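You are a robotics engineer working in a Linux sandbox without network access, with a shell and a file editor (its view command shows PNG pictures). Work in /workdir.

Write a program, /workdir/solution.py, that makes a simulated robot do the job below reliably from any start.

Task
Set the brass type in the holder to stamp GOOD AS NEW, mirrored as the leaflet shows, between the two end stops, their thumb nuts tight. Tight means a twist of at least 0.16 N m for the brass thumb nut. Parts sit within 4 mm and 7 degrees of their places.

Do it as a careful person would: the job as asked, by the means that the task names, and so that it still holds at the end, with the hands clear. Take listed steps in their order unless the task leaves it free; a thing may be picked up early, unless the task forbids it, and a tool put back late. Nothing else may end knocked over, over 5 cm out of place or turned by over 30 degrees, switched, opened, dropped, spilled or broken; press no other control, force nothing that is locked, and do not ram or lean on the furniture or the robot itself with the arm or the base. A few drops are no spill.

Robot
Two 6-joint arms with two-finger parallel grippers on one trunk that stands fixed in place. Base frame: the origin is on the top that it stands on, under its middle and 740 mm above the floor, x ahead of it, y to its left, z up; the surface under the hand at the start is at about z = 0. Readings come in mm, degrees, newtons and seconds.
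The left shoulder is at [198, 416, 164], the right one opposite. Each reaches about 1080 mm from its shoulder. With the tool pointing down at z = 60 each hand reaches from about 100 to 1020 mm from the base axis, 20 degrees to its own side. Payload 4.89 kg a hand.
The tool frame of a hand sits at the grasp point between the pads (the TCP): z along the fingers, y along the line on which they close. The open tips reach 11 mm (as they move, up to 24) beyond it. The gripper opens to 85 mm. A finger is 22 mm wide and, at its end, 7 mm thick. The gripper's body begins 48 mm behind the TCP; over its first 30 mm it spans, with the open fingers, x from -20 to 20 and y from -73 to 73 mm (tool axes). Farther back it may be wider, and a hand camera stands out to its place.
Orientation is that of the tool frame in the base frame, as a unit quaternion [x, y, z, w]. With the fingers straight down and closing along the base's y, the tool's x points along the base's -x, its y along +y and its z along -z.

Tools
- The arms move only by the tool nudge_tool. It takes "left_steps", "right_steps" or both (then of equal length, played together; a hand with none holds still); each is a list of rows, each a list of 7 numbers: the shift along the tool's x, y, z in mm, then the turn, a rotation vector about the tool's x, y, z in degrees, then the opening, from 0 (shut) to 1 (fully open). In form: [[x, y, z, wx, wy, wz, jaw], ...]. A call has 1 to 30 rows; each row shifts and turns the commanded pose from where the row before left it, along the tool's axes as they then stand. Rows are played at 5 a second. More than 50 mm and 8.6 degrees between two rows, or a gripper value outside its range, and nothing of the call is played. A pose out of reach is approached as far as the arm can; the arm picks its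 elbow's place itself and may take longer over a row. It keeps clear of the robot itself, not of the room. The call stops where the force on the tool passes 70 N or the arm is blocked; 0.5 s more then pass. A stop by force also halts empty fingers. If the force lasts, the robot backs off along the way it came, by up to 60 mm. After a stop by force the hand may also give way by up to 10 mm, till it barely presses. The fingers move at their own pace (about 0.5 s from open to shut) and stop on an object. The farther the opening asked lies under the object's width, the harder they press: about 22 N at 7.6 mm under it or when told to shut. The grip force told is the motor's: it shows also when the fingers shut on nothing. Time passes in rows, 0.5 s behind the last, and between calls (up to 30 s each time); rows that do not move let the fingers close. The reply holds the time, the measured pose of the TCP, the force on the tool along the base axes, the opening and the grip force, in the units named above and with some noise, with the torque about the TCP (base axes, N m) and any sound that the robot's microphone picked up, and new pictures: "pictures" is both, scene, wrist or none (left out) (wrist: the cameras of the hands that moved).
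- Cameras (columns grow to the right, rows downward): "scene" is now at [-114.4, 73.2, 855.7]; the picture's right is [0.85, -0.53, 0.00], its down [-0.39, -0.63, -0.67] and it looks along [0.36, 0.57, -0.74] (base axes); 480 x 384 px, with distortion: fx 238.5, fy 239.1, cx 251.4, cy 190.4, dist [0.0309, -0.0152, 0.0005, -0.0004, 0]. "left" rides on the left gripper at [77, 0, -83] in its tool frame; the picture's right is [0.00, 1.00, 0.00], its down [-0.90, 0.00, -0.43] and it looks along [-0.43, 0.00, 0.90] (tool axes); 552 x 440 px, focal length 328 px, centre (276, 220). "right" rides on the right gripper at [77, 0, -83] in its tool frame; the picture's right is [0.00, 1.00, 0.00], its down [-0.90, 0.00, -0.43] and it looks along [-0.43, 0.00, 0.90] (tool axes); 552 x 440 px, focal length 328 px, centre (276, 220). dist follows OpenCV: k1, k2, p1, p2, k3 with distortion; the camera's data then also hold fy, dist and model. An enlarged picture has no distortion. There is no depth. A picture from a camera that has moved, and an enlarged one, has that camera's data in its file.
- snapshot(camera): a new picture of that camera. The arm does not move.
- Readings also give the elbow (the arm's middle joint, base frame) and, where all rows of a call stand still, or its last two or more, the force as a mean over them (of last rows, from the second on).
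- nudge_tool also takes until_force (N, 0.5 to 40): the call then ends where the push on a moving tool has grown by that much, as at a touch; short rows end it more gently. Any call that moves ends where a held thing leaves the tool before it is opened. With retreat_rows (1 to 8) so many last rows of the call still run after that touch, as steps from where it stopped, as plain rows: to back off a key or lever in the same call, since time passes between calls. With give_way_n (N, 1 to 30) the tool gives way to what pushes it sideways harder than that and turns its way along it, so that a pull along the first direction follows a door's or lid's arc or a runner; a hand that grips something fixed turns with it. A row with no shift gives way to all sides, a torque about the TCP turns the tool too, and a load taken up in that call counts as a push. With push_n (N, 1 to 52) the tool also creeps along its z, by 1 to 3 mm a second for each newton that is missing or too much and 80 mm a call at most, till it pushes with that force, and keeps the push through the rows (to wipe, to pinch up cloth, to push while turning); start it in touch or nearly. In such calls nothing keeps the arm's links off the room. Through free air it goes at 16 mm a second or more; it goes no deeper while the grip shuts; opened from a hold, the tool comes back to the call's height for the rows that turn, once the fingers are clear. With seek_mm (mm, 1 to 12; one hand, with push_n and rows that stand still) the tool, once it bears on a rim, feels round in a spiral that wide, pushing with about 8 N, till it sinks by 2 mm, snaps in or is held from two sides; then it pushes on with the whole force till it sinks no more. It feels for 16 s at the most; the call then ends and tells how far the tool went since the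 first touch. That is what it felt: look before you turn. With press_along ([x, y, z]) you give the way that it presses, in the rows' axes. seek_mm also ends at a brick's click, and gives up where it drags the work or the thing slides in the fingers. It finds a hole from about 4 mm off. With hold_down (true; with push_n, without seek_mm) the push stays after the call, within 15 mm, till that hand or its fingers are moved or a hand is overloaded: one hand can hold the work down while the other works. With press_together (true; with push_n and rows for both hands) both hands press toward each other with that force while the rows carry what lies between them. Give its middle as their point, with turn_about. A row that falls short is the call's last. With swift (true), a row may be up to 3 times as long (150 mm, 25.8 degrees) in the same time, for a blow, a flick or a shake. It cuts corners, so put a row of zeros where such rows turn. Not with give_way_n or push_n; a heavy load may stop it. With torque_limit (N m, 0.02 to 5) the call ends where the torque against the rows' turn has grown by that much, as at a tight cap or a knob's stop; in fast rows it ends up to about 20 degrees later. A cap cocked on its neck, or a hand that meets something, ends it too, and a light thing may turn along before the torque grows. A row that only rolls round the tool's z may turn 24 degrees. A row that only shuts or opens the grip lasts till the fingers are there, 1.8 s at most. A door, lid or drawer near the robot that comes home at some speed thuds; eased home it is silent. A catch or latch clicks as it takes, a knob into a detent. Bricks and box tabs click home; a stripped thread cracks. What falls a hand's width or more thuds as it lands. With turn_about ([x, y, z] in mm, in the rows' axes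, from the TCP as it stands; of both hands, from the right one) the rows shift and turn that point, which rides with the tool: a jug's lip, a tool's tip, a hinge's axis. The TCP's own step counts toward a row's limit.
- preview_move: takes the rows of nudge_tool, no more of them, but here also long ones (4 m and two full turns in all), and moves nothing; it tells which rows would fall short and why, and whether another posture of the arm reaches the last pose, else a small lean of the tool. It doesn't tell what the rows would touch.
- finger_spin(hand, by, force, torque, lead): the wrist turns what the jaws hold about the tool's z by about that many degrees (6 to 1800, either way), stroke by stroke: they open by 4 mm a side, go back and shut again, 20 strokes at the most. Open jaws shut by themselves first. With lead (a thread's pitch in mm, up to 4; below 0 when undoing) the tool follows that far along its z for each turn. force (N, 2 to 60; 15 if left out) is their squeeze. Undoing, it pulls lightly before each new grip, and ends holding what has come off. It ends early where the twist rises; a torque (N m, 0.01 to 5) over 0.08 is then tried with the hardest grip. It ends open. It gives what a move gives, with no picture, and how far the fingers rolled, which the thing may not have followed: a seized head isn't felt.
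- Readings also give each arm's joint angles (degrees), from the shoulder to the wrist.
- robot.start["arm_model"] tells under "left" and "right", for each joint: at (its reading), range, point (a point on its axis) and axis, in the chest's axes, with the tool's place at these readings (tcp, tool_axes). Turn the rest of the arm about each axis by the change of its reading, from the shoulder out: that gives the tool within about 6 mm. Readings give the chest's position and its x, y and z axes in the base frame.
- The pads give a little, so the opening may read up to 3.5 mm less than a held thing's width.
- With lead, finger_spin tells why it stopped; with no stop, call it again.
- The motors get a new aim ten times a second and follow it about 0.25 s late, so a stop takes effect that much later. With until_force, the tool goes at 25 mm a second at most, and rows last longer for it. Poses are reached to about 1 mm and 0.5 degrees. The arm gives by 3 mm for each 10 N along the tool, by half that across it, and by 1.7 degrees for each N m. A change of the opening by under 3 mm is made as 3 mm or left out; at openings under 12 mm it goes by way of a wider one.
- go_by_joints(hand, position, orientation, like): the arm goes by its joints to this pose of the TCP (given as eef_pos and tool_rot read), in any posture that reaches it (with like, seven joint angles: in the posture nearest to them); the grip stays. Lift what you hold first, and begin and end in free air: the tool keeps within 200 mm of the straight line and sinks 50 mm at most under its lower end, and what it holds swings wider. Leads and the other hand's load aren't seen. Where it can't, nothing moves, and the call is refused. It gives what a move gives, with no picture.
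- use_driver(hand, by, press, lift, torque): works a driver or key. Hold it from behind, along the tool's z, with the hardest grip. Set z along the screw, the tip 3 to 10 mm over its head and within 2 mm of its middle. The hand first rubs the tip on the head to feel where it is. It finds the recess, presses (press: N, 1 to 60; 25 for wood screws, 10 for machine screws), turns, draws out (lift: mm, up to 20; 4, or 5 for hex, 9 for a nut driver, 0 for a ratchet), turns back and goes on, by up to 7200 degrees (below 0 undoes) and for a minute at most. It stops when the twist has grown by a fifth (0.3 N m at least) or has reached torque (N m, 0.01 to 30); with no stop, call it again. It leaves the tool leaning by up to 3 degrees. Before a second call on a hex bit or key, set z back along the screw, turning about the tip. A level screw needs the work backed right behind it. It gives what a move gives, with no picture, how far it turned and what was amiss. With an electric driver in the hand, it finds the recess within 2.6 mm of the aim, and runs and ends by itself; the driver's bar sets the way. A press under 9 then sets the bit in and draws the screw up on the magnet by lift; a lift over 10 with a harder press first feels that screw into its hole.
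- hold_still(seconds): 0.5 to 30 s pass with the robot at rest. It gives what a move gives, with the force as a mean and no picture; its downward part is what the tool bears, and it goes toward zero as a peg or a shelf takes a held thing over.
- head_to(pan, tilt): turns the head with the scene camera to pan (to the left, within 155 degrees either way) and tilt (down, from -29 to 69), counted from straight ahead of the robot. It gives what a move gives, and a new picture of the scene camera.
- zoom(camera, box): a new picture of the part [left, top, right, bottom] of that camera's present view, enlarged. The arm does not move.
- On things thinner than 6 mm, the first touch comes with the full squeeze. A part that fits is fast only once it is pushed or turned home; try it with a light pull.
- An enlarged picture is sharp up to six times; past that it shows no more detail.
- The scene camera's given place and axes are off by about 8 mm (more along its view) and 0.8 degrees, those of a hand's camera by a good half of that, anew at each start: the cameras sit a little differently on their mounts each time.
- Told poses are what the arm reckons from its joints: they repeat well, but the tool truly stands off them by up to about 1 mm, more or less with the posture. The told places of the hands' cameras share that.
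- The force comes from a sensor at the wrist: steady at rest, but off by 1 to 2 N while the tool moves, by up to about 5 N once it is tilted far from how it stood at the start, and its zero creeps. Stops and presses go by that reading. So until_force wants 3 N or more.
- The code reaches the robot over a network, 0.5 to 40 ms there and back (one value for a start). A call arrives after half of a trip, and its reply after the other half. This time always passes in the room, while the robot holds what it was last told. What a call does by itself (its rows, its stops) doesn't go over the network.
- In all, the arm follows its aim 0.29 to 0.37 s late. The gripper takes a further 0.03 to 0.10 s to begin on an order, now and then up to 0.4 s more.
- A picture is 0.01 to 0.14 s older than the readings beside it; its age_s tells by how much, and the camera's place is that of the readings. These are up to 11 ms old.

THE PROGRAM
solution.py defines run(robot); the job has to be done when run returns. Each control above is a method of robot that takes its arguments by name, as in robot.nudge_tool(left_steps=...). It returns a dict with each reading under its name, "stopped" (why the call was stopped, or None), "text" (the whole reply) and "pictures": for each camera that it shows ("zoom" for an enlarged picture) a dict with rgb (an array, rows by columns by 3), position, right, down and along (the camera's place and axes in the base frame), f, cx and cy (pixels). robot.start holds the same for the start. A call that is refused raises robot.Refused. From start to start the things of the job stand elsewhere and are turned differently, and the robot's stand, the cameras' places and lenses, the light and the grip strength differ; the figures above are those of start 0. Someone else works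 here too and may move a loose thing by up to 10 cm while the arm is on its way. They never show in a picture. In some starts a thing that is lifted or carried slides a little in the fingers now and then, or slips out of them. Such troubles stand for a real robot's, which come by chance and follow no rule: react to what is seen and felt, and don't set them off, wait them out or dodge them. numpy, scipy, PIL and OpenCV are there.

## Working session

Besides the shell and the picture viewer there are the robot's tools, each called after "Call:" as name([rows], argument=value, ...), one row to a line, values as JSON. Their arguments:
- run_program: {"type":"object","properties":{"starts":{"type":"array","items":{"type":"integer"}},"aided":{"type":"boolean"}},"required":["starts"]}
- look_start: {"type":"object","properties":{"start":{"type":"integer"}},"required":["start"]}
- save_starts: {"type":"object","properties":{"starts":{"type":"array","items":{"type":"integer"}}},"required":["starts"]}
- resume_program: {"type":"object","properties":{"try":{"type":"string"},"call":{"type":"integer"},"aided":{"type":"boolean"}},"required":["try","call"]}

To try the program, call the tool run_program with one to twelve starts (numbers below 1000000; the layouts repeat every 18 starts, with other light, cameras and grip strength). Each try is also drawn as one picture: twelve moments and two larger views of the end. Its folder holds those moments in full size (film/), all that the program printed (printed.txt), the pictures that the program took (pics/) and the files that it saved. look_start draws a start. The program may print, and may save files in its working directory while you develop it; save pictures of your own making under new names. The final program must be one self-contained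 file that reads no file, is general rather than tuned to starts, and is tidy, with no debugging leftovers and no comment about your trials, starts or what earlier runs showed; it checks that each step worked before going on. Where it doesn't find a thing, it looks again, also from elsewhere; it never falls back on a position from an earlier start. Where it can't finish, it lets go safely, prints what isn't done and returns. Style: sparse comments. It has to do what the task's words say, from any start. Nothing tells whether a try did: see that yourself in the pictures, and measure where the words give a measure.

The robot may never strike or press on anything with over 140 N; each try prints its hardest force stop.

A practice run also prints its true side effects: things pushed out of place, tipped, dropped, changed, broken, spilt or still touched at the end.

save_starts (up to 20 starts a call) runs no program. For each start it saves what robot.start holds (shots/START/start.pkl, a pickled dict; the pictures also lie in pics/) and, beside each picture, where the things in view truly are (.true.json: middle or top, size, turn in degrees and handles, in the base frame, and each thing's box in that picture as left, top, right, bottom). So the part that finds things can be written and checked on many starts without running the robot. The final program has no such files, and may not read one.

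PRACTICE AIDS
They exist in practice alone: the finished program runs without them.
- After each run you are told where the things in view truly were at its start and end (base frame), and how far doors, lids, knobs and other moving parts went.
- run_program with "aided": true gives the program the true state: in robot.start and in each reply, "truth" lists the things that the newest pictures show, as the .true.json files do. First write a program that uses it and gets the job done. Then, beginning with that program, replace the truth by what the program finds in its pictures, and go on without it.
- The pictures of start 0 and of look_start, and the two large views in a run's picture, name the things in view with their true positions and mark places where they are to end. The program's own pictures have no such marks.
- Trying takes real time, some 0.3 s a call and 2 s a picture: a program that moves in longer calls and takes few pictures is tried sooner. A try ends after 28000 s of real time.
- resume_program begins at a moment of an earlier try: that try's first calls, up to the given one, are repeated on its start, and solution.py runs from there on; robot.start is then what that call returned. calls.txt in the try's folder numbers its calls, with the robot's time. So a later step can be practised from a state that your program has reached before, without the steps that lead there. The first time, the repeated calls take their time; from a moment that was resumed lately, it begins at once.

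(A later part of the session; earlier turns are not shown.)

```bash
cd /workdir/dev; ls; cat mk.sh; cat lg.sh; wc -l src/*; ls ../runs | tail -30
```

```text
ba0.py
cal.py
cal_008_start2.pkl
cal_008_start5.pkl
cal_008_start8.pkl
dbg.py
ed.py
fing.py
fing2.py
geo.py
gly.pkl
gly.py
gly2.py
gly3.py
glyphs.txt
lg.sh
lib.py
m1.png
m2.png
mk.sh
mont.py
polys.pkl
show.py
src
t1.py
t10.py
t11.py
t12.py
t13.py
t14.py
t15.py
t16.py
t17.py
t18.py
t19.py
t2.py
t20.py
t21.py
t22.py
t3.py
t4.py
t5.py
t6.py
t7.py
t8.py
t9.py
v.py
x0.py
x1.py
x2.py
x3.py
x4.py
x5.py
#!/bin/sh
cd /workdir/dev; if [ "$1" = final ]; then cat src/*.py > ../solution.py; else cat src/*.py dbg.py $1 > ../solution.py; fi; python3 -m py_compile ../solution.py; wc -l ../solution.py
#!/bin/sh
# lg.sh RUN
for d in /workdir/runs/$1_start*; do echo "=== $d"; grep -E "FAILED|PRINT|locate|search|SOUND|Error|check .* False|FORCED|seek|end real" $d/log.txt | cut -c1-170 | head -${2:-30}; echo "   bars $(grep -c ' bar ' $d/log.txt) detours $(grep -c DETOUR $d/log.txt)"; done
   78 src/a_base.py
  260 src/b_view.py
  238 src/c_arm.py
   85 src/d_holder.py
   78 src/e_calib.py
  365 src/f_parts.py
   78 src/f_search.py
  229 src/g_plan.py
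  224 src/h_bench.py
  405 src/i_job.py
 2040 total
016_start14
016_start15
016_start16
016_start17
016_start3
016_start8
017_start8
018_start14
018_start17
018_start19
018_start20
018_start23
018_start25
018_start27
018_start3
018_start30
018_start31
018_start8
019_start27
020_start27
021_start27
022_start21
022_start36
022_start45
022_start49
023_start32
023_start33
023_start34
023_start39
023_start54
```

```bash
cd /workdir/dev; cat src/i_job.py
```

```text
# ---------------------------------------------------------------- the job

NUT_PITCH, NUT_TORQUE = 1.0, 0.25


class Job:
    def __init__(self, robot):
        self.robot = robot
        self.bench = Bench(robot)
        self.planner = Planner(self.bench)
        self.steps = leaflet_steps()
        self.holders = {}
        self.held, self.grip_width = None, 0.0
        self.lost_at = self.missed = None

    @property
    def arm(self):
        return self.bench.arm

    @property
    def holder(self):
        """The holder as the present arm and posture last saw it."""
        return self.holders.get((self.arm.side, self.arm.flipped), self.bench.holder)

    def choose(self, kind):
        """The parts of that kind that are surest."""
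        bench = self.bench
        if self.lost_at is not None:
            near, self.lost_at = self.lost_at, None
            bench.search(kind, near)
        if not bench.candidates(kind):
            bench.survey([kind], STATIONS + FAR_STATIONS)
        if not bench.candidates(kind) and not bench.search(kind, bench.holder.p):
            raise Failed(f"no {kind} was found")
        first, *rest = bench.candidates(kind)
        return [first] + [p for p in rest[:1] if p.sure and not first.fallen]

    def hiding(self, part):
        near = [p for p in self.bench.set_parts() if apart(p, part) < 80]
        return holder_boxes(self.holder) + [Box(p.pose, p.size - 0.5) for p in near]

    def glance(self, part):
        """The part as it is seen now from above it, or None."""
        bench = self.bench
        if part.fallen:
            seen = part.fitted(self.arm.zoom_on(part.pose.p, 80), (3, 3, 0.5, 0, 0, 5), boxes=self.hiding(part))
            return bench.add(seen) if seen.score > 0.3 else None
        for span in (105, 330):
            found = bench.notice(self.arm.zoom_on(part.pose.p, span), [part])
            found = [p for p in found if p.kind == part.kind and p.clear]
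            if found:
                seen = min(found, key=lambda p: apart(p, part))
                seen.eyes = seen.eyes + part.eyes
                return seen
        return None

    def look_at(self, part):
        """The part as it lies now, or None. Where there is doubt, it is looked at from all sides."""
        bench = self.bench
        bench.parts.remove(part)
        seen = self.glance(part)
        if seen:
            agrees = seen.face_up or (apart(seen, part) < 4 and abs(seen.height - part.height) < 1)
            doubt = part is self.missed or not agrees
        else:
            doubt = part.sure
        located = doubt and bench.look_round(part.kind, (seen or part).pose.p)
        if located:
            return bench.add(located)
        if not seen:
            bench.rejected.append(part)
            self.lost_at = part.pose.p if part.sure else None
        return seen

    def plan(self, parts, place):
        try:
            return self.planner.plan(parts, place)
        except Failed:
            for station in STATIONS:
                self.bench.look_over(station)
            raise

    def way_to(self, plan):
        """The path to above the part, if the robot allows the whole plan."""
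        arm, pick = self.arm, plan.grip.pick
        if abs(arm.width - plan.grip.opening) > 4:
            arm.set_opening(plan.grip.opening)
        path = arm.find_path(above(pick), then=[pick])
        onward = path and arm.path(plan.drop, start=above(pick))
        if onward and arm.allows(path + onward):
            return path
        self.planner.bar(arm, plan.drop if path else pick)
        return None

    def approach(self, place):
        """Brings a hand above a part for the place. Returns the plan and the part, or None when it has to plan anew."""
        plan, part = self.plan(self.choose(place.kind), place)
        self.bench.use(plan.arm, plan.flipped)
        arm, path = self.arm, self.way_to(plan)
        if not path:
            return None
        arm.follow(path)
        part = self.look_at(part)
        if part is None:
            return None
        plan, part = self.plan([part], place)
        there = arm.pose.inv() * above(plan.grip.pick)
        if (plan.arm, plan.flipped) != (arm, arm.flipped) or norm(there.p) > 20 or np.trace(there.R) < 2.6:
            return None
        return (plan, part) if self.way_to(plan) else None

    def take(self, grip):
        arm, part, pick = self.arm, grip.part, grip.pick
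        arm.jaw = grip.opening / 85
        arm.move(pick.shifted(UP * (part.height + 6)))
        seen = part.fitted(arm.zoom_on(part.pose.p, 60), (2, 2, 0.6, 0, 0, 3), boxes=self.hiding(part))
        if seen.score < 0.25:
            raise Failed(f"the {part.kind} has been moved")
        shift = (seen.pose.p - part.pose.p) * [1, 1, 0]
        pick = pick.shifted(shift)
        if norm(shift) > 1:
            arm.move(pick.shifted(UP * (part.height + 3)), settle=1)
        touched = arm.move(pick, step=5, until_force=6)
        if not touched and norm(arm.pose.p - pick.p) > 1.3:
            touched = arm.move(pick, until_force=6)
        if touched or norm(arm.pose.p - pick.p) > 1.8:
            self.planner.bar(arm, pick)
            raise Failed(f"the fingers do not get round the {part.kind}")
        arm.set_opening(0)
        if not grip.width - 4 < arm.width < grip.width + 1.5:
            arm.set_opening(max(grip.opening, arm.width + 6))
            raise Failed(f"the grip on the {part.kind} is wrong")
        self.held = part.moved(Pose(arm.pose.inv()(part.pose.p + shift) * [1, 0, 1], grip.held.pose.R))
        self.grip_width = arm.width

    def carry(self, motion, *args, **options):
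        """Makes a motion and checks that the part is still in the fingers."""
        try:
            return motion(*args, **options)
        finally:
            if self.held and self.arm.width < self.grip_width - 3:
                kind, self.lost_at, self.held = self.held.kind, self.arm.pose(self.held.pose.p), None
                raise Failed(f"the {kind} slipped out of the fingers")

    def carry_to(self, goal):
        self.carry(self.arm.travel, goal, via=self.bench.lane(self.arm.pose.p, goal.p))

    def release(self):
        self.held = None
        self.arm.set_opening(self.grip_width + 9)

    def put_down(self, drop=None, place=None):
        """Stands the held part on the bench, once a new picture shows the spot free."""
        arm, held, planner = self.arm, self.held, self.planner
        hand = arm, arm.flipped
        for _ in range(6):
            drop = drop or (place and planner.useful_drop(hand, held, place)) or planner.plain_drop(hand, held)
            if drop is None:
                break
            spot = drop(held.pose.p) * [1, 1, 0]
            lookout = looking_down_on(spot, yaw_tilt(drop.R)[0])
            if arm.find_path(lookout, then=[above(drop), drop]):
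                self.carry_to(lookout)
                view = arm.snap()
                view.held = [held.box]
                self.bench.notice(view)
                if self.bench.bare(spot):
                    self.carry(arm.travel, drop.shifted(UP * 12))
                    self.carry(arm.move, drop.shifted(-UP * 5), step=1.2, until_force=4)
                    self.bench.add(held.moved(arm.pose * held.pose).settled())
                    self.release()
                    arm.move(above(arm.pose))
                    return
            planner.bar(arm, drop)
            drop = None
        raise Failed(f"there is no free spot for the {held.kind}")

    def refit_holder(self, view, hiding):
        holder = self.holder
        boxes = holder_boxes(holder) + hiding + [Box(holder * p.pose, p.size) for p in self.bench.placed]
        edges = in_sight(view, holder_edges(), holder, boxes)
        off_stud = abs(edges.points[:, 0]) > 5
        end_in_sight = (off_stud & (abs(edges.tangents[:, 0]) > 0.7)).sum() >= 12
        edges = edges.where(off_stud | end_in_sight)
        span = np.arange(-5, 5.1, 0.5)
        shifts = grid(span, span if end_in_sight else [0], [0])
        score = edge_score(view, edges, holder, shifts @ holder.R.T, 0.5) - 0.003 * abs(shifts[:, 1])
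        sight = (view, edges, lambda x: (adjusted(holder, x), None))
        x, share = fit_edges([sight], np.r_[shifts[score.argmax()], 0], [2, 1.5 if end_in_sight else 0.01, 0.7, 0.4],
                             (1.5, 1.2, 0.8, 0.6))
        if share < 0.35:
            raise Failed("the holder is not clearly seen")
        self.holders[self.arm.side, self.arm.flipped] = adjusted(holder, x).at_height(0)

    def refit_held(self, view):
        """Allows for the part having slid in the fingers."""
        part = self.held.moved(view.tool * self.held.pose)
        seen = part.fitted(view, (2.5, 0.3, 1.5, 0.3, 5, 0.5), frame=view.tool.R)
        if seen.score < 0.45:
            starts = [part.moved(part.pose.shifted(view.tool.R @ s)) for s in grid([0, 3], [0], [-3, 0, 3, 6, 9])]
            fits = [p.fitted(view, (2.5, 0.3, 1.5, 0.3, 8, 0.5), frame=view.tool.R) for p in starts]
            seen = max(fits + [seen], key=lambda p: p.score - 0.06 * apart(p, part))
        if seen.score < 0.25:
            raise Failed(f"the {part.kind} is not clearly seen in the fingers")
        self.held = seen.moved(view.tool.inv() * seen.pose)
        if part.kind == "stop" and seen.reversed().fitted(view, frame=view.tool.R).score > seen.score + 0.1:
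            self.held = self.held.reversed()
            raise Failed("the stop has its hole at the other end")
        return seen

    def aim(self, place, drop):
        """Looks at the held part and the holder together. Returns the tool's pose that sets it, and where it looked."""
        arm = self.arm
        inward = drop.R[:, 0] @ (self.holder([0, np.sign(place.pose.p[1]) * STUD_Y, 0]) - drop.p)
        lookout = drop.shifted(UP * 34 - drop.R[:, 0] * (0 if place.kind in LINE else 28 - inward))
        if not arm.find_path(lookout):
            lookout = drop.shifted(UP * 34)
        if norm(arm.pose.p[:2] - lookout.p[:2]) > 50:
            self.carry_to(lookout)
        else:
            self.carry(arm.travel, lookout)
        view = arm.zoom_on(arm.pose([12, 0, 35]), 95)
        seen = self.refit_held(view)
        self.refit_holder(view, [seen.box])
        goal = self.holder * place.pose
        goal = goal * Pose(R=rz(90 * round(wrap(seen.pose.yaw - goal.yaw) / 90)))
        return goal * self.held.pose.inv(), lookout

    def lower(self, tool, rise):
        """Brings the part from that far above the pose down until it bears. Returns how much too high it stands."""
        arm, held = self.arm, self.held
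        if room(tool, self.grip_width - 3, self.bench.obstacles(held.moved(tool * held.pose))) < -0.5:
            raise Failed(f"the {held.kind} sits askew in the fingers")
        self.carry(arm.move, tool.shifted(UP * (rise + 8)), settle=1)
        self.carry(arm.move, tool.shifted(UP * (rise + 2)))
        if norm((arm.pose.p - tool.p)[:2]) > 2:
            self.planner.bar(arm, tool)
            raise Failed(f"the {arm.side} arm does not reach the place of the {held.kind}")
        if rise < 10 or not self.carry(arm.move, tool.shifted(UP * 2.5), step=2, settle=1, until_force=11):
            self.carry(arm.move, tool.shifted(-UP * 4), step=0.8, until_force=4)
        return arm.pose.p[2] - tool.p[2]

    def seek(self):
        self.carry(self.arm.play, [self.arm.pose], push_n=9, seek_mm=3)

    def set_block(self, place, drop):
        arm = self.arm
        for attempt in range(3):
            tool, lookout = self.aim(place, drop)
            along = self.holder.R[:, 1]
            gap = 2.5 + attempt if place.kind in LINE else 0.3 * np.sign(place.pose.p[1])
            if self.lower(tool.shifted(along * gap), 23) > 2.5 and place.kind == "stop":
                self.seek()
            if arm.pose.p[2] < tool.p[2] + 2.5:
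                break
        else:
            raise Failed(f"the {place.kind} does not go down into its place")
        if place.kind in LINE:
            home = tool.shifted(-along * (0.7 if place.kind == LINE[-1] else 0.0))
            self.carry(arm.move, home.at_height(arm.pose.p[2] + 0.5), step=1, until_force=4)
        self.release()
        arm.move(arm.pose.shifted(UP * 25), settle=0)
        self.check(place, lookout)

    def set_nut(self, place, drop):
        for _ in range(3):
            tool, lookout = self.aim(place, drop)
            on_thread = tool.shifted(UP * 6)
            if self.lower(on_thread, 6) > 3:
                self.seek()
            high = self.arm.pose.p[2] - on_thread.p[2]
            if high < -2.5:
                self.held = self.held.reversed()
                raise Failed("the nut does not take the thread this way up")
            if high < 3:
                return self.tighten(place, lookout)
        raise Failed("the nut does not go on its stud")

    def tighten(self, place, lookout):
        arm, self.held = self.arm, None
        for _ in range(4):
            reply = self.robot.finger_spin(hand=arm.side, by=1800, force=20, torque=NUT_TORQUE, lead=NUT_PITCH)
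            stopped = arm.read(reply)["stopped"] or ""
            if stopped:
                break
        arm.set_opening(33)
        arm.move(arm.pose.shifted(UP * 25), settle=0)
        self.check(place, lookout)
        if "rose to the torque" not in stopped:
            nut = place.moved(self.holder * place.pose)
            off_thread = not stopped or "shut on nothing" in stopped
            self.bench.add(nut.reversed() if off_thread else nut)
            raise Failed("the nut does not get tight")

    def seated(self, place, view):
        part = place.moved(self.holder * place.pose)
        boxes = [Box(self.holder * p.pose, p.size - 0.5) for p in self.bench.placed if p is not place]
        boxes += holder_boxes(self.holder)
        seen = part.fitted(view, (1, 3, 1, 0, 0, 3), frame=self.holder.R, boxes=boxes)
        return seen.score > 0.35 and self.in_place(seen, place)

    def in_place(self, part, place):
        offs = [(self.holder * place.pose).inv() * pose for pose in part.twins()]
        most = 20 if place.kind == "nut" else 5
        return any(norm(off.p) < 3.0 and off.R[2, 2] > LEVEL and abs(off.yaw) < most for off in offs)

    def check(self, place, lookout):
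        arm, point = self.arm, self.holder(place.pose.p)
        arm.jaw = 33 / 85
        arm.travel(lookout)
        if not self.seated(place, arm.zoom_on(point, 80)):
            found = self.bench.look_round(place.kind, point)
            if found is None:
                self.lost_at = point
            elif not self.in_place(found, place):
                self.bench.add(found)
            else:
                return
            raise Failed(f"the {place.kind} is not in its place")

    def attempt(self, place):
        """One go at the step. Says whether the part is then in its place."""
        plan, part = self.approach(place) or (None, None)
        if plan is None:
            return False
        self.missed = part
        self.take(plan.grip)
        self.bench.parts.remove(part)
        if plan.final and place.kind == "nut" and norm((self.holder(place.pose.p) - part.pose.p)[:2]) < 7:
            self.tighten(place, above(self.arm.pose))
            return True
        self.carry(self.arm.move, above(self.arm.pose))
        if plan.final:
            (self.set_nut if place.kind == "nut" else self.set_block)(place, plan.drop)
        else:
            self.put_down(plan.drop, place)
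        return plan.final

    def free_hand(self):
        """Lifts the hand clear, and stands what it holds on the bench."""
        self.carry(self.arm.rise, CARRY_Z)
        if self.held:
            self.put_down()

    def do_step(self, place):
        troubles = 0
        for _ in range(120):
            try:
                self.free_hand()
                if self.attempt(place):
                    return
            except (Failed, self.robot.Refused) as trouble:
                print(trouble)
                troubles += 1
                if troubles % 4 == 0:
                    self.planner.barred.clear()
                if troubles > 20:
                    break
        raise Failed(f"the {place.kind} could not be set")

    def inspect(self):
        """Looks along the finished line. Returns the letters and nuts that are not seen in their places."""
        unseen = [p for p in self.steps if p.kind in LETTERS or p.kind == "nut"]
        for y, x in itertools.product((70, -70), (0, 30)):
            if any(p.pose.p[1] * y >= 0 for p in unseen) and self.bench.look_from(overhead(*self.holder([x, y, 0])[:2], 260)):
                for view in (self.arm.zoom_on(self.holder([0, y + s, 40]), 90) for s in (-40, 40)):
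                    self.refit_holder(view, [])
                    unseen = [p for p in unseen if not self.seated(p, view)]
        return unseen

    def work(self):
        bench = self.bench
        for arm in bench.arms:
            arm.rise(HIGH_Z)
        bench.find_holder()
        bench.survey([p.kind for p in self.steps], STATIONS)
        for place in self.steps:
            self.do_step(place)
            bench.placed.append(place)
            self.planner.barred.clear()
        for place in self.inspect():
            print(f"the last look does not show the {place.kind} in its place")

    def give_up(self, trouble):
        print(f"{trouble}; not set:", ", ".join(p.kind for p in self.steps if p not in self.bench.placed) or "nothing")
        for _ in range(3):
            try:
                self.free_hand()
                break
            except (Failed, self.robot.Refused) as more:
                print(more)
        if self.held:
            self.arm.move(self.arm.pose.at_height(15), step=3, until_force=5)
            self.release()
        self.arm.rise(CARRY_Z + 50)


def run(robot):
    job = Job(robot)
    try:
        job.work()
    except (Failed, robot.Refused) as trouble:
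        job.give_up(trouble)
```

```bash
cd /workdir/dev; cat src/a_base.py src/b_view.py src/c_arm.py
```

```text
"""Sets mirrored brass type in the holder, between two end stops held by thumb nuts."""
import itertools
from functools import cached_property, lru_cache

import cv2
import numpy as np
from scipy import ndimage
from scipy.spatial.transform import Rotation

UP = np.array([0.0, 0.0, 1.0])


def vec(*values):
    return np.array(values, float)


def norm(v):
    return float(np.linalg.norm(v))


def wrap(angle, period=360):
    return (angle + period / 2) % period - period / 2


def turn(rotvec):
    return cv2.Rodrigues(np.radians(np.asarray(rotvec, float)))[0]


def rz(angle):
    return turn([0, 0, angle])


def heading(v):
    return float(np.degrees(np.arctan2(v[1], v[0])))


def angle_between(a, b):
    return float(np.degrees(np.arccos(np.clip(np.dot(a, b) / norm(a) / norm(b), -1, 1))))


class Pose:
    def __init__(self, p=(0, 0, 0), R=None):
        self.p = np.array(p, float)
        self.R = np.eye(3) if R is None else np.array(R, float)

    def __call__(self, points):
        return np.asarray(points, float) @ self.R.T + self.p

    def __mul__(self, other):
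        return Pose(self(other.p), self.R @ other.R)

    def inv(self):
        return Pose(-self.R.T @ self.p, self.R.T)

    def shifted(self, by):
        return Pose(self.p + by, self.R)

    def at_height(self, z):
        return Pose([self.p[0], self.p[1], z], self.R)

    @property
    def yaw(self):
        return heading(self.R[:, 1]) - 90


def tool_axes(yaw, tilt=0.0):
    """Fingers down, camera side towards yaw; a positive tilt lifts the camera side."""
    return rz(yaw) @ np.diag([1.0, -1.0, -1.0]) @ turn([0, tilt, 0])


def yaw_tilt(R):
    yaw = heading(R[:, 1]) + 90
    level = tool_axes(yaw).T @ R
    return yaw, float(np.degrees(np.arctan2(level[0, 2], level[2, 2])))


class Failed(Exception):
    """A step did not work."""


# ---------------------------------------------------------------- pictures

WIDTH, HEIGHT = 552, 440
MOUNT = Pose([77, 0, -83], turn([0, -25.47, 0]) @ rz(90))
MOUNT_SIGMA = vec(4, 4, 6, 0.4, 0.4, 0.4)


def small_move(x):
    return Pose(x[:3], turn(x[3:6]))


class View:
    """A picture of a hand camera, with the arm's correction for that camera's mount."""

    def __init__(self, picture, arm):
        self.arm, self.opening = arm, arm.width
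        self.raw = picture["rgb"]
        axes = np.column_stack([picture[k] for k in ("right", "down", "along")])
        self.tool = Pose(arm.pose.p, Rotation.from_matrix(axes @ MOUNT.R.T).as_matrix())
        self.told = self.tool * MOUNT
        self.f, self.blurs, self.held = picture["f"], {}, []
        self.centre = vec(picture["cx"], picture["cy"]) - 0.5

    def camera(self, error=None):
        return self.told * small_move(self.arm.mount_error if error is None else error)

    def project(self, points, error=None):
        q = self.camera(error).inv()(points)
        return self.centre + self.f * q[..., :2] / np.maximum(q[..., 2:], 1.0)

    def on_plane(self, uv, z):
        cam = self.camera()
        xy = (np.asarray(uv, float) - self.centre) / self.f
        rays = np.concatenate([xy, np.ones_like(xy[..., :1])], -1) @ cam.R.T
        return cam.p + rays * (z - cam.p[2]) / np.minimum(rays[..., 2:], -1e-3)

    def scale(self, point):
        return self.f / max(self.camera().inv()(point)[2], 1.0)

    def inside(self, points, error=None, margin=5):
        uv = self.project(points, error)
        return (uv >= margin).all(-1) & (uv < vec(WIDTH, HEIGHT) - margin).all(-1)

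    def shows(self, points):
        return self.inside(points) & (sample(self.gripper, self.project(points)) < 0.5)

    def blurred(self, channel, sigma):
        if (channel, sigma) not in self.blurs:
            self.blurs[channel, sigma] = cv2.GaussianBlur(getattr(self, channel), (0, 0), sigma)
        return self.blurs[channel, sigma]

    def rectify(self, image, pose, half, step):
        """The image laid on the x-y plane of pose; rows run along x, columns along y."""
        n = np.round(np.broadcast_to(half, 2) / step).astype(int)
        cam = self.camera().inv() * pose
        K = np.array([[self.f, 0, self.centre[0]], [0, self.f, self.centre[1]], [0, 0, 1]])
        H = K @ np.column_stack([cam.R[:, 1] * step, cam.R[:, 0] * step, cam([*(-n * step), 0])])
        return cv2.warpPerspective(image, H, (2 * n[1] + 1, 2 * n[0] + 1),
                                   flags=cv2.INTER_LINEAR | cv2.WARP_INVERSE_MAP)

    @property
    def rgb(self):
        return cv2.GaussianBlur(self.raw.astype(np.float32), (0, 0), 0.7) * self.arm.white

    @cached_property
    def light(self):
        return np.log(self.rgb.mean(2) + 12)

    @cached_property
    def green(self):
        return self.rgb[..., 1].copy()

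    @cached_property
    def red(self):
        r, g, b = cv2.split(self.rgb)
        return (r - np.maximum(g, b)) / (r + 25)

    @cached_property
    def yellow(self):
        r, g, b = cv2.split(self.rgb)
        return (np.minimum(r, 1.45 * g) - b) / (r + 15)

    @cached_property
    def glare(self):
        """1 where brass mirrors a lamp and so loses its colour."""
        return ((cv2.blur(self.raw, (3, 3))[..., 0] > 240) & (self.yellow > 0.03)).astype(np.float32)

    @cached_property
    def gripper(self):
        mask = np.zeros((HEIGHT, WIDTH), np.uint8)
        for box in finger_boxes(self.opening) + self.held:
            cv2.fillConvexPoly(mask, outline(self.project(self.tool(box.corners(1.0)))), 1)
        return mask


def outline(uv):
    return cv2.convexHull(np.round(np.clip(uv, -9000, 9000)).astype(np.int32))


def sample(image, uv):
    uv = np.asarray(uv, float)
    flat = uv.reshape(-1, 2)
    values = ndimage.map_coordinates(image, [flat[:, 1], flat[:, 0]], np.float32, order=1, mode="nearest")
    return values.reshape(uv.shape[:-1])


def blobs(mask, least):
    count, labels, stats, _ = cv2.connectedComponentsWithStats(mask.astype(np.uint8))
    for i in range(1, count):
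        if stats[i, cv2.CC_STAT_AREA] >= least:
            x, y, w, h = stats[i, :4]
            yield np.argwhere(labels[y:y + h, x:x + w] == i)[:, ::-1] + vec(x, y)


class Box:
    def __init__(self, pose, size):
        self.pose, self.half = pose, np.array(size, float) / 2

    @classmethod
    def between(cls, low, high, frame=Pose()):
        low, high = np.array(low, float), np.array(high, float)
        return cls(frame * Pose((low + high) / 2), abs(high - low))

    def corners(self, grow=0.0):
        return self.pose(np.array(list(itertools.product((-1, 1), repeat=3))) * (self.half + grow))

    def distance(self, points):
        d = abs(self.pose.inv()(points)) - self.half
        return np.linalg.norm(np.maximum(d, 0), axis=-1) + np.minimum(d.max(-1), 0)

    def hides(self, points, eye):
        inv = self.pose.inv()
        start = inv(points)
        ray = inv(eye) - start
        ray = np.where(abs(ray) < 1e-9, 1e-9, ray)
        a, b = (-self.half - start) / ray, (self.half - start) / ray
        return np.maximum(np.minimum(a, b).max(-1), 0) < np.minimum(np.maximum(a, b).min(-1), 1)

    def skin(self, step):
        grid = [np.linspace(-h, h, int(2 * h / step) + 2) for h in self.half]
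        points = np.stack(np.meshgrid(*grid), -1).reshape(-1, 3)
        return self.pose(points[(abs(points) >= self.half - 1e-6).any(1)])


def tip_reach(opening):
    """How far the finger tips stand beyond the TCP."""
    return float(np.sqrt(57.15 ** 2 - (opening / 2 - 5) ** 2) - 32.6)


@lru_cache(64)
def finger_boxes(opening):
    y, z = opening / 2, tip_reach(opening)
    boxes = []
    for s in (-1, 1):
        boxes += [Box.between([-11, s * y, z - 38], [11, s * (y + 7), z]),
                  Box.between([-8, s * (y + 7), z - 38], [8, s * (y + 13), z - 8]),
                  Box.between([-18, s * y, z - 66], [18, s * (y + 30), z - 40])]
    return boxes


@lru_cache(64)
def gripper_boxes(opening):
    side = max(45, opening / 2 + 31)
    return finger_boxes(opening) + [Box.between([-20, -side, -78], [20, side, -48]),
                                    Box.between([-42, -45, -190], [42, 45, -78]),
                                    Box.between([40, -22, -125], [100, 22, -72])]


class Edges:
    """Points on a model's edges. Seen from outside, the channel is higher on the left where sign is 1."""

    def __init__(self):
        self.points, self.tangents = np.zeros((0, 3)), np.zeros((0, 3))
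        self.signs, self.channels = np.zeros(0), np.zeros(0, "U8")

    def add(self, points, tangents, channel, sign):
        self.points = np.vstack([self.points, points])
        self.tangents = np.vstack([self.tangents, np.broadcast_to(tangents, points.shape)])
        self.signs = np.append(self.signs, [sign] * len(points))
        self.channels = np.append(self.channels, [channel] * len(points))
        return self

    def line(self, a, b, count, channel="light", sign=0, trim=1.0):
        a, b = np.array(a, float), np.array(b, float)
        along = (b - a) / norm(b - a)
        return self.add(np.linspace(a + trim * along, b - trim * along, count), along, channel, sign)

    def circle(self, centre, radius, count, channel="light", sign=0):
        a = np.arange(count) * 2 * np.pi / count
        ring = np.column_stack([np.cos(a), np.sin(a), 0 * a])
        return self.add(np.array(centre) + radius * ring, np.cross(UP, ring), channel, sign)

    def where(self, keep):
        out = Edges()
        for name, value in vars(self).items():
            setattr(out, name, value[keep])
        return out


def find_edges(view, edges, pose, error, reach):
    """The image edge nearest to each model point: which were found, where, and their normals."""
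    points = pose(edges.points)
    uv = view.project(points, error)
    along = view.project(pose(edges.points + 0.1 * edges.tangents), error) - uv
    along /= np.linalg.norm(along, axis=1, keepdims=True) + 1e-9
    normal = np.column_stack([along[:, 1], -along[:, 0]])
    scale = view.scale(points.mean(0))
    span = int(max(reach * scale, 2) * 2) + 3
    s = np.arange(-span, span + 1) / 2
    across = uv[:, None, None] + s[:, None, None] * normal[:, None, None] + vec(-2, 0, 2)[:, None] * along[:, None, None]
    profile = sample(view.light, across).mean(2)
    linear = np.exp(profile)
    for channel in set(edges.channels) - {"light"}:
        rows = edges.channels == channel
        profile[rows] = sample(getattr(view, channel), across[rows]).mean(2)
        linear[rows] *= profile[rows]
    slope, steep = profile[:, 4:] - profile[:, :-4], linear[:, 4:] - linear[:, :-4]
    rows, last = np.arange(len(uv)), slope.shape[1] - 1
    best = (np.where(edges.signs[:, None] == 0, abs(slope), slope * edges.signs[:, None])
            * (1 - 0.5 * (s[2:-2] / s[-1]) ** 2)).argmax(1)
    signs = np.where(edges.signs == 0, np.sign(slope[rows, best]), edges.signs)
    found = (slope[rows, best] * signs > 0.04) & (best > 0) & (best < last) & view.inside(points, error)
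    for _ in range(5):
        best = np.clip(best, 1, last - 1)
        a, b, c = (steep[rows, best + k] * signs for k in (-1, 0, 1))
        offset = s[best + 2] + 0.25 * np.clip((a - c) / np.minimum(a - 2 * b + c, -1e-6), -2, 2)
        best = best + np.argmax([b, a, c], 0).choose([0, -1, 1])
    return found, uv + offset[:, None] * normal, normal, scale


def fit_edges(sights, x0, sigma, reaches):
    """Fits x so that the edges lie on those in the pictures. A sight is (view, edges, place), where
    place(x) gives the model's pose and the mount's error. Returns x and the share of edges that match."""
    x0, sigma = np.array(x0, float), np.array(sigma, float)
    x = x0.copy()
    sights = [s for s in sights if len(s[1].points)]
    if not sights:
        return x, 0.0
    for reach in reaches:
        hits = [find_edges(view, edges, *place(x), reach) for view, edges, place in sights]

        def misses(x):
            out = []
            for (view, edges, place), (found, uv, normal, scale) in zip(sights, hits):
                pose, error = place(x)
                miss = (view.project(pose(edges.points[found]), error) - uv[found]) * normal[found]
                out.append(miss.sum(1) / scale)
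            return np.concatenate(out)

        r = misses(x)
        J = np.column_stack([(misses(x + 0.01 * e) - r) / 0.01 for e in np.eye(len(x))])
        step = np.zeros(len(x))
        for width in (reach, reach / 2, reach / 3, reach / 4, reach / 4):
            w = 1 / (1 + ((r + J @ step) / width) ** 2) ** 2 / 0.3 ** 2
            step = -np.linalg.solve((J.T * w) @ J + np.diag(sigma ** -2), (J.T * w) @ r + (x - x0) * sigma ** -2)
        x += step
    near = max(0.35, 1.0 / hits[0][3])
    return x, float((abs(misses(x)) < near).sum() / sum(len(s[1].points) for s in sights))


# ---------------------------------------------------------------- arms

CARRY_Z, HIGH_Z = 92, 370
FOCAL = 327.5


class Arm:
    def __init__(self, robot, side):
        self.robot, self.side = robot, side
        self.outward = 1 if side == "left" else -1
        model = robot.start["arm_model"][side]
        chest = Pose(robot.start["chest position"], np.array(robot.start["chest axes"]).T)
        used = [i for i, (low, high) in enumerate(model["range"]) if high > low]
        self.used = used
        self.q_model = np.array(model["at"])[used]
        self.limits = np.array(model["range"])[used]
        self.axes = np.array(model["axis"])[used] @ chest.R.T
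        self.pivots = chest(model["point"])[used]
        self.base = self.pivots[0, :2]
        self.read(robot.start)
        self.tool_model = self.pose
        self.jaw = min(self.width / 85, 1.0)
        self.mount_error = np.zeros(6)
        self.white = np.ones(3, np.float32)
        self.calibrated = self.parked = False

    def read(self, reply):
        side = self.side
        self.pose = Pose(reply[side + "_eef_pos"], Rotation.from_quat(reply[side + "_tool_rot"]).as_matrix())
        self.force = np.array(reply[side + "_contact_force"], float)
        self.torque = np.array(reply[side + "_ft_torque"], float)
        self.width = float(reply[side + "_grip_width"])
        self.q = np.array(reply[side + "_joint angles"], float)[self.used]
        self.reply = reply
        return reply

    @property
    def flipped(self):
        return bool(self.q[4] < 0)

    def forward(self, q):
        pose, axes, pivots = Pose(), [], []
        for axis, pivot, angle in zip(self.axes, self.pivots, q - self.q_model):
            axes.append(pose.R @ axis)
            pivots.append(pose(pivot))
            R = turn(axis * angle)
            pose = pose * Pose(pivot - R @ pivot, R)
        return pose * self.tool_model, np.array(axes), np.array(pivots)

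    def bearing(self, p):
        """The direction of the arm's plane when the upright tool is over p."""
        d = p[:2] - self.base
        return heading(d) + self.outward * np.degrees(np.arcsin(min(134 / norm(d), 0.95)))

    def joints(self, goal, flipped=False):
        """The joint angles for goal, or None when it is out of the arm's range."""
        q = vec(-self.outward * self.bearing(goal.p), 10, 110, -60 if flipped else 120, -90 if flipped else 90, 0)
        q[5] = wrap(self.outward * (yaw_tilt(goal.R)[0] - 180) + q[0] + 180 * flipped)
        for _ in range(25):
            pose, axes, pivots = self.forward(q)
            miss = np.r_[goal.p - pose.p, 200 * cv2.Rodrigues(goal.R @ pose.R.T)[0].ravel()]
            if norm(miss) < 0.5:
                q[5] = wrap(q[5])
                inside = (q > self.limits[:, 0] + 3).all() and (q < self.limits[:, 1] - 3).all()
                return q if inside and q[2] > 14 and (q[4] < 0) == flipped else None
            J = np.vstack([np.cross(axes, pose.p - pivots).T, 200 * axes.T])
            step = np.degrees(np.linalg.solve(J.T @ J + 25 * np.eye(6), J.T @ miss))
            q = q + step * min(1, 25 / abs(step).max())
        return None

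    def rows(self, poses):
        last, rows = self.pose, []
        for pose in poses:
            step = last.inv() * pose
            rows.append([*step.p.tolist(), *np.degrees(cv2.Rodrigues(step.R)[0].ravel()).tolist(), float(self.jaw)])
            last = pose
        return rows

    def play(self, poses, settle=2, **options):
        """Moves through the poses, one to a row. Returns why it stopped, or None."""
        poses = list(poses) + [poses[-1]] * settle
        while poses:
            rows = self.rows(divided(self.pose, poses[0], 49, 8.5)[:-1] + poses)
            poses = poses[30 - (len(rows) - len(poses)):]
            stopped = self.read(self.robot.nudge_tool(**{self.side + "_steps": rows[:30]}, **options))["stopped"]
            if stopped:
                return stopped
        return None

    def move(self, goal, step=40, settle=2, **options):
        return self.play(divided(self.pose, goal, step, 8), settle, **options)

    def set_opening(self, opening):
        self.jaw = float(np.clip(opening / 85, 0, 1))
        self.play([self.pose], settle=3)

    def rest(self, seconds=0.5):
        self.read(self.robot.hold_still(seconds=seconds))

    def line(self, a, b, via):
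        """Points from a to b, by way of the given ones or else round the bases and the mast."""
        s = np.linspace(0, 1, 60)
        if len(via):
            corners = np.vstack([a, via, b])[:, :2]
            length = np.r_[0, np.cumsum(np.linalg.norm(np.diff(corners, axis=0), axis=1) + 1e-6)]
            return np.column_stack([np.interp(s, length / length[-1], c) for c in corners.T] + [a[2] + s * (b[2] - a[2])])
        for bulge in range(0, 200, 20):
            line = a + np.outer(s, b - a) + np.outer(np.sin(np.pi * s), [bulge, 0, 0])
            if all(np.linalg.norm(line[:, :2] - c, axis=1).min() > min(r, norm(a[:2] - c), norm(b[:2] - c)) - 1
                   for c, r in ((self.base, 260), (vec(0, 0), 210), (self.base * [1, -1], 220))):
                break
        return line

    def route(self, start, goal, roll, via):
        """Poses from start to goal, turning the way round that the wrist's roll asks for."""
        a, b = start.p, goal.p
        (yaw0, tilt0), (yaw1, tilt1) = yaw_tilt(start.R), yaw_tilt(goal.R)
        twist = wrap(yaw1 - self.bearing(b) - yaw0 + self.bearing(a))
        twist += 360 * round((self.outward * roll - twist) / 360)
        poses = [Pose(p, tool_axes(yaw0 - self.bearing(a) + self.bearing(p) + twist * k, tilt0 + (tilt1 - tilt0) * k))
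                 for p, k in zip(self.line(a, b, via), np.linspace(0, 1, 60))]
        return thinned(poses)

    def path(self, goal, level=CARRY_Z, via=(), start=None):
        """Up to the level, across and down to goal. None when goal is out of range."""
        q0 = self.q if start is None else self.joints(start, self.flipped)
        q1 = self.joints(goal, self.flipped)
        if q0 is None or q1 is None:
            return None
        start = start or self.pose
        a, b = start.at_height(max(start.p[2], level)), goal.at_height(max(goal.p[2], level))
        poses = divided(start, a, 40, 8) if a.p[2] > start.p[2] + 1 else []
        poses += self.route(a, b, q1[5] - q0[5], via)
        return poses + (divided(b, goal, 40, 8) if b.p[2] > goal.p[2] + 1 else [])

    def allows(self, poses):
        """Asks the robot whether it can go through these poses, with the fingers as they stand."""
        keep = np.unique(np.linspace(0, len(poses) - 1, 30).round().astype(int))
        rows = self.rows([poses[i] for i in keep])
        try:
            return "fall short" not in self.robot.preview_move(**{self.side + "_steps": rows})["text"]
        except self.robot.Refused:
            return False

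    def find_path(self, goal, then=(), level=CARRY_Z, via=()):
        wide = [(self.pose.p + goal.p) / 2 + [80, 0, 0]]
        for height, way in itertools.product(sorted({level, CARRY_Z}, reverse=True), [via] * bool(len(via)) + [(), wide]):
            poses = self.path(goal, height, way)
            if poses is None or self.allows(poses + list(then)):
                return poses
        return None

    def travel(self, goal, level=CARRY_Z, via=()):
        poses = self.find_path(goal, level=level, via=via)
        if poses is None:
            raise Failed(f"the {self.side} arm finds no way to {goal.p.round()}")
        self.follow(poses)

    def follow(self, poses):
        stopped = self.play(poses)
        if not stopped and 1.5 < norm(self.pose.p - poses[-1].p) < 25:
            stopped = self.move(poses[-1])
        if stopped or norm(self.pose.p - poses[-1].p) > 4:
            raise Failed(f"the {self.side} arm fell short of {poses[-1].p.round()}: {stopped}")

    def rise(self, z):
        if self.pose.p[2] < z - 1:
            self.move(self.pose.at_height(z))

    def swing(self):
        """An arc round the left base, from the bench to behind the robot."""
        return [Pose([*(self.base + (rz(a) @ [450, 0, 0])[:2]), 400], tool_axes(a + 160)) for a in range(45, 151, 5)]

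    def park(self):
        self.set_wrist(False)
        if self.side == "left":
            self.travel(self.swing()[0], HIGH_Z)
            self.follow(self.swing()[1:])
        else:
            self.travel(Pose([420, -330, 400], tool_axes(180)), HIGH_Z)
        self.parked = True

    def unpark(self):
        if self.parked and self.side == "left":
            self.follow(self.swing()[-2::-1])
        self.parked = False

    def set_wrist(self, flipped):
        """The flipped wrist lets the left hand work close to its own base."""
        if flipped == self.flipped:
            return
        there = Pose([*(self.base + [270, 180]), 130], tool_axes(180 + self.bearing(vec(*self.base, 0) + [270, 180, 0]) + 90))
        self.travel(there)
        like = np.insert(self.joints(there, flipped), 2, 0)
        self.read(self.robot.go_by_joints(hand=self.side, position=there.p.tolist(), like=like.tolist(),
                                          orientation=Rotation.from_matrix(there.R).as_quat().tolist()))
        if flipped != self.flipped:
            raise Failed("the wrist did not turn over")

    def snap(self):
        return View(self.robot.snapshot(camera=self.side)["pictures"][self.side], self)

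    def zoom(self, uv, times):
        half = vec(WIDTH, HEIGHT) / times / 2
        centre = np.clip(uv, half, vec(WIDTH, HEIGHT) - half)
        box = [int(round(v)) for v in (*(centre - half), *(centre + half))]
        return View(self.robot.zoom(camera=self.side, box=box)["pictures"]["zoom"], self)

    def zoom_on(self, point, span):
        """An enlarged picture about span millimetres high, round the point."""
        q = (self.pose * MOUNT * small_move(self.mount_error)).inv()(point)
        uv = vec(WIDTH, HEIGHT) / 2 + FOCAL * q[:2] / max(q[2], 1)
        return self.zoom(uv, float(np.clip(HEIGHT * q[2] / FOCAL / span, 1.02, 5)))


def divided(start, goal, step, turn_step):
    rotvec = np.degrees(cv2.Rodrigues(start.R.T @ goal.R)[0].ravel())
    n = int(max(1, np.ceil(norm(goal.p - start.p) / step), np.ceil(norm(rotvec) / turn_step)))
    return [Pose(start.p + (goal.p - start.p) * k / n, start.R @ turn(rotvec * k / n)) for k in range(1, n + 1)]


def thinned(poses):
    """As few of the poses as the limits of a row allow."""
    kept = [poses[0]]
    for pose, following in zip(poses[1:], poses[2:]):
        step = kept[-1].inv() * following
        if norm(step.p) > 47 or np.degrees(norm(cv2.Rodrigues(step.R)[0])) > 8.3:
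            kept += divided(kept[-1], pose, 47, 8.3)
    return kept[1:] + divided(kept[-1], poses[-1], 47, 8.3)


def looking_at(point, yaw, distance, tilt=0.0, slant=15.0):
    """The tool's pose that has the point at that distance from the camera, slant degrees off the tool's z."""
    ray = vec(-np.sin(np.radians(slant)), 0, np.cos(np.radians(slant)))
    R = tool_axes(yaw, tilt)
    return Pose(point - R @ (MOUNT.p + distance * ray), R)
```

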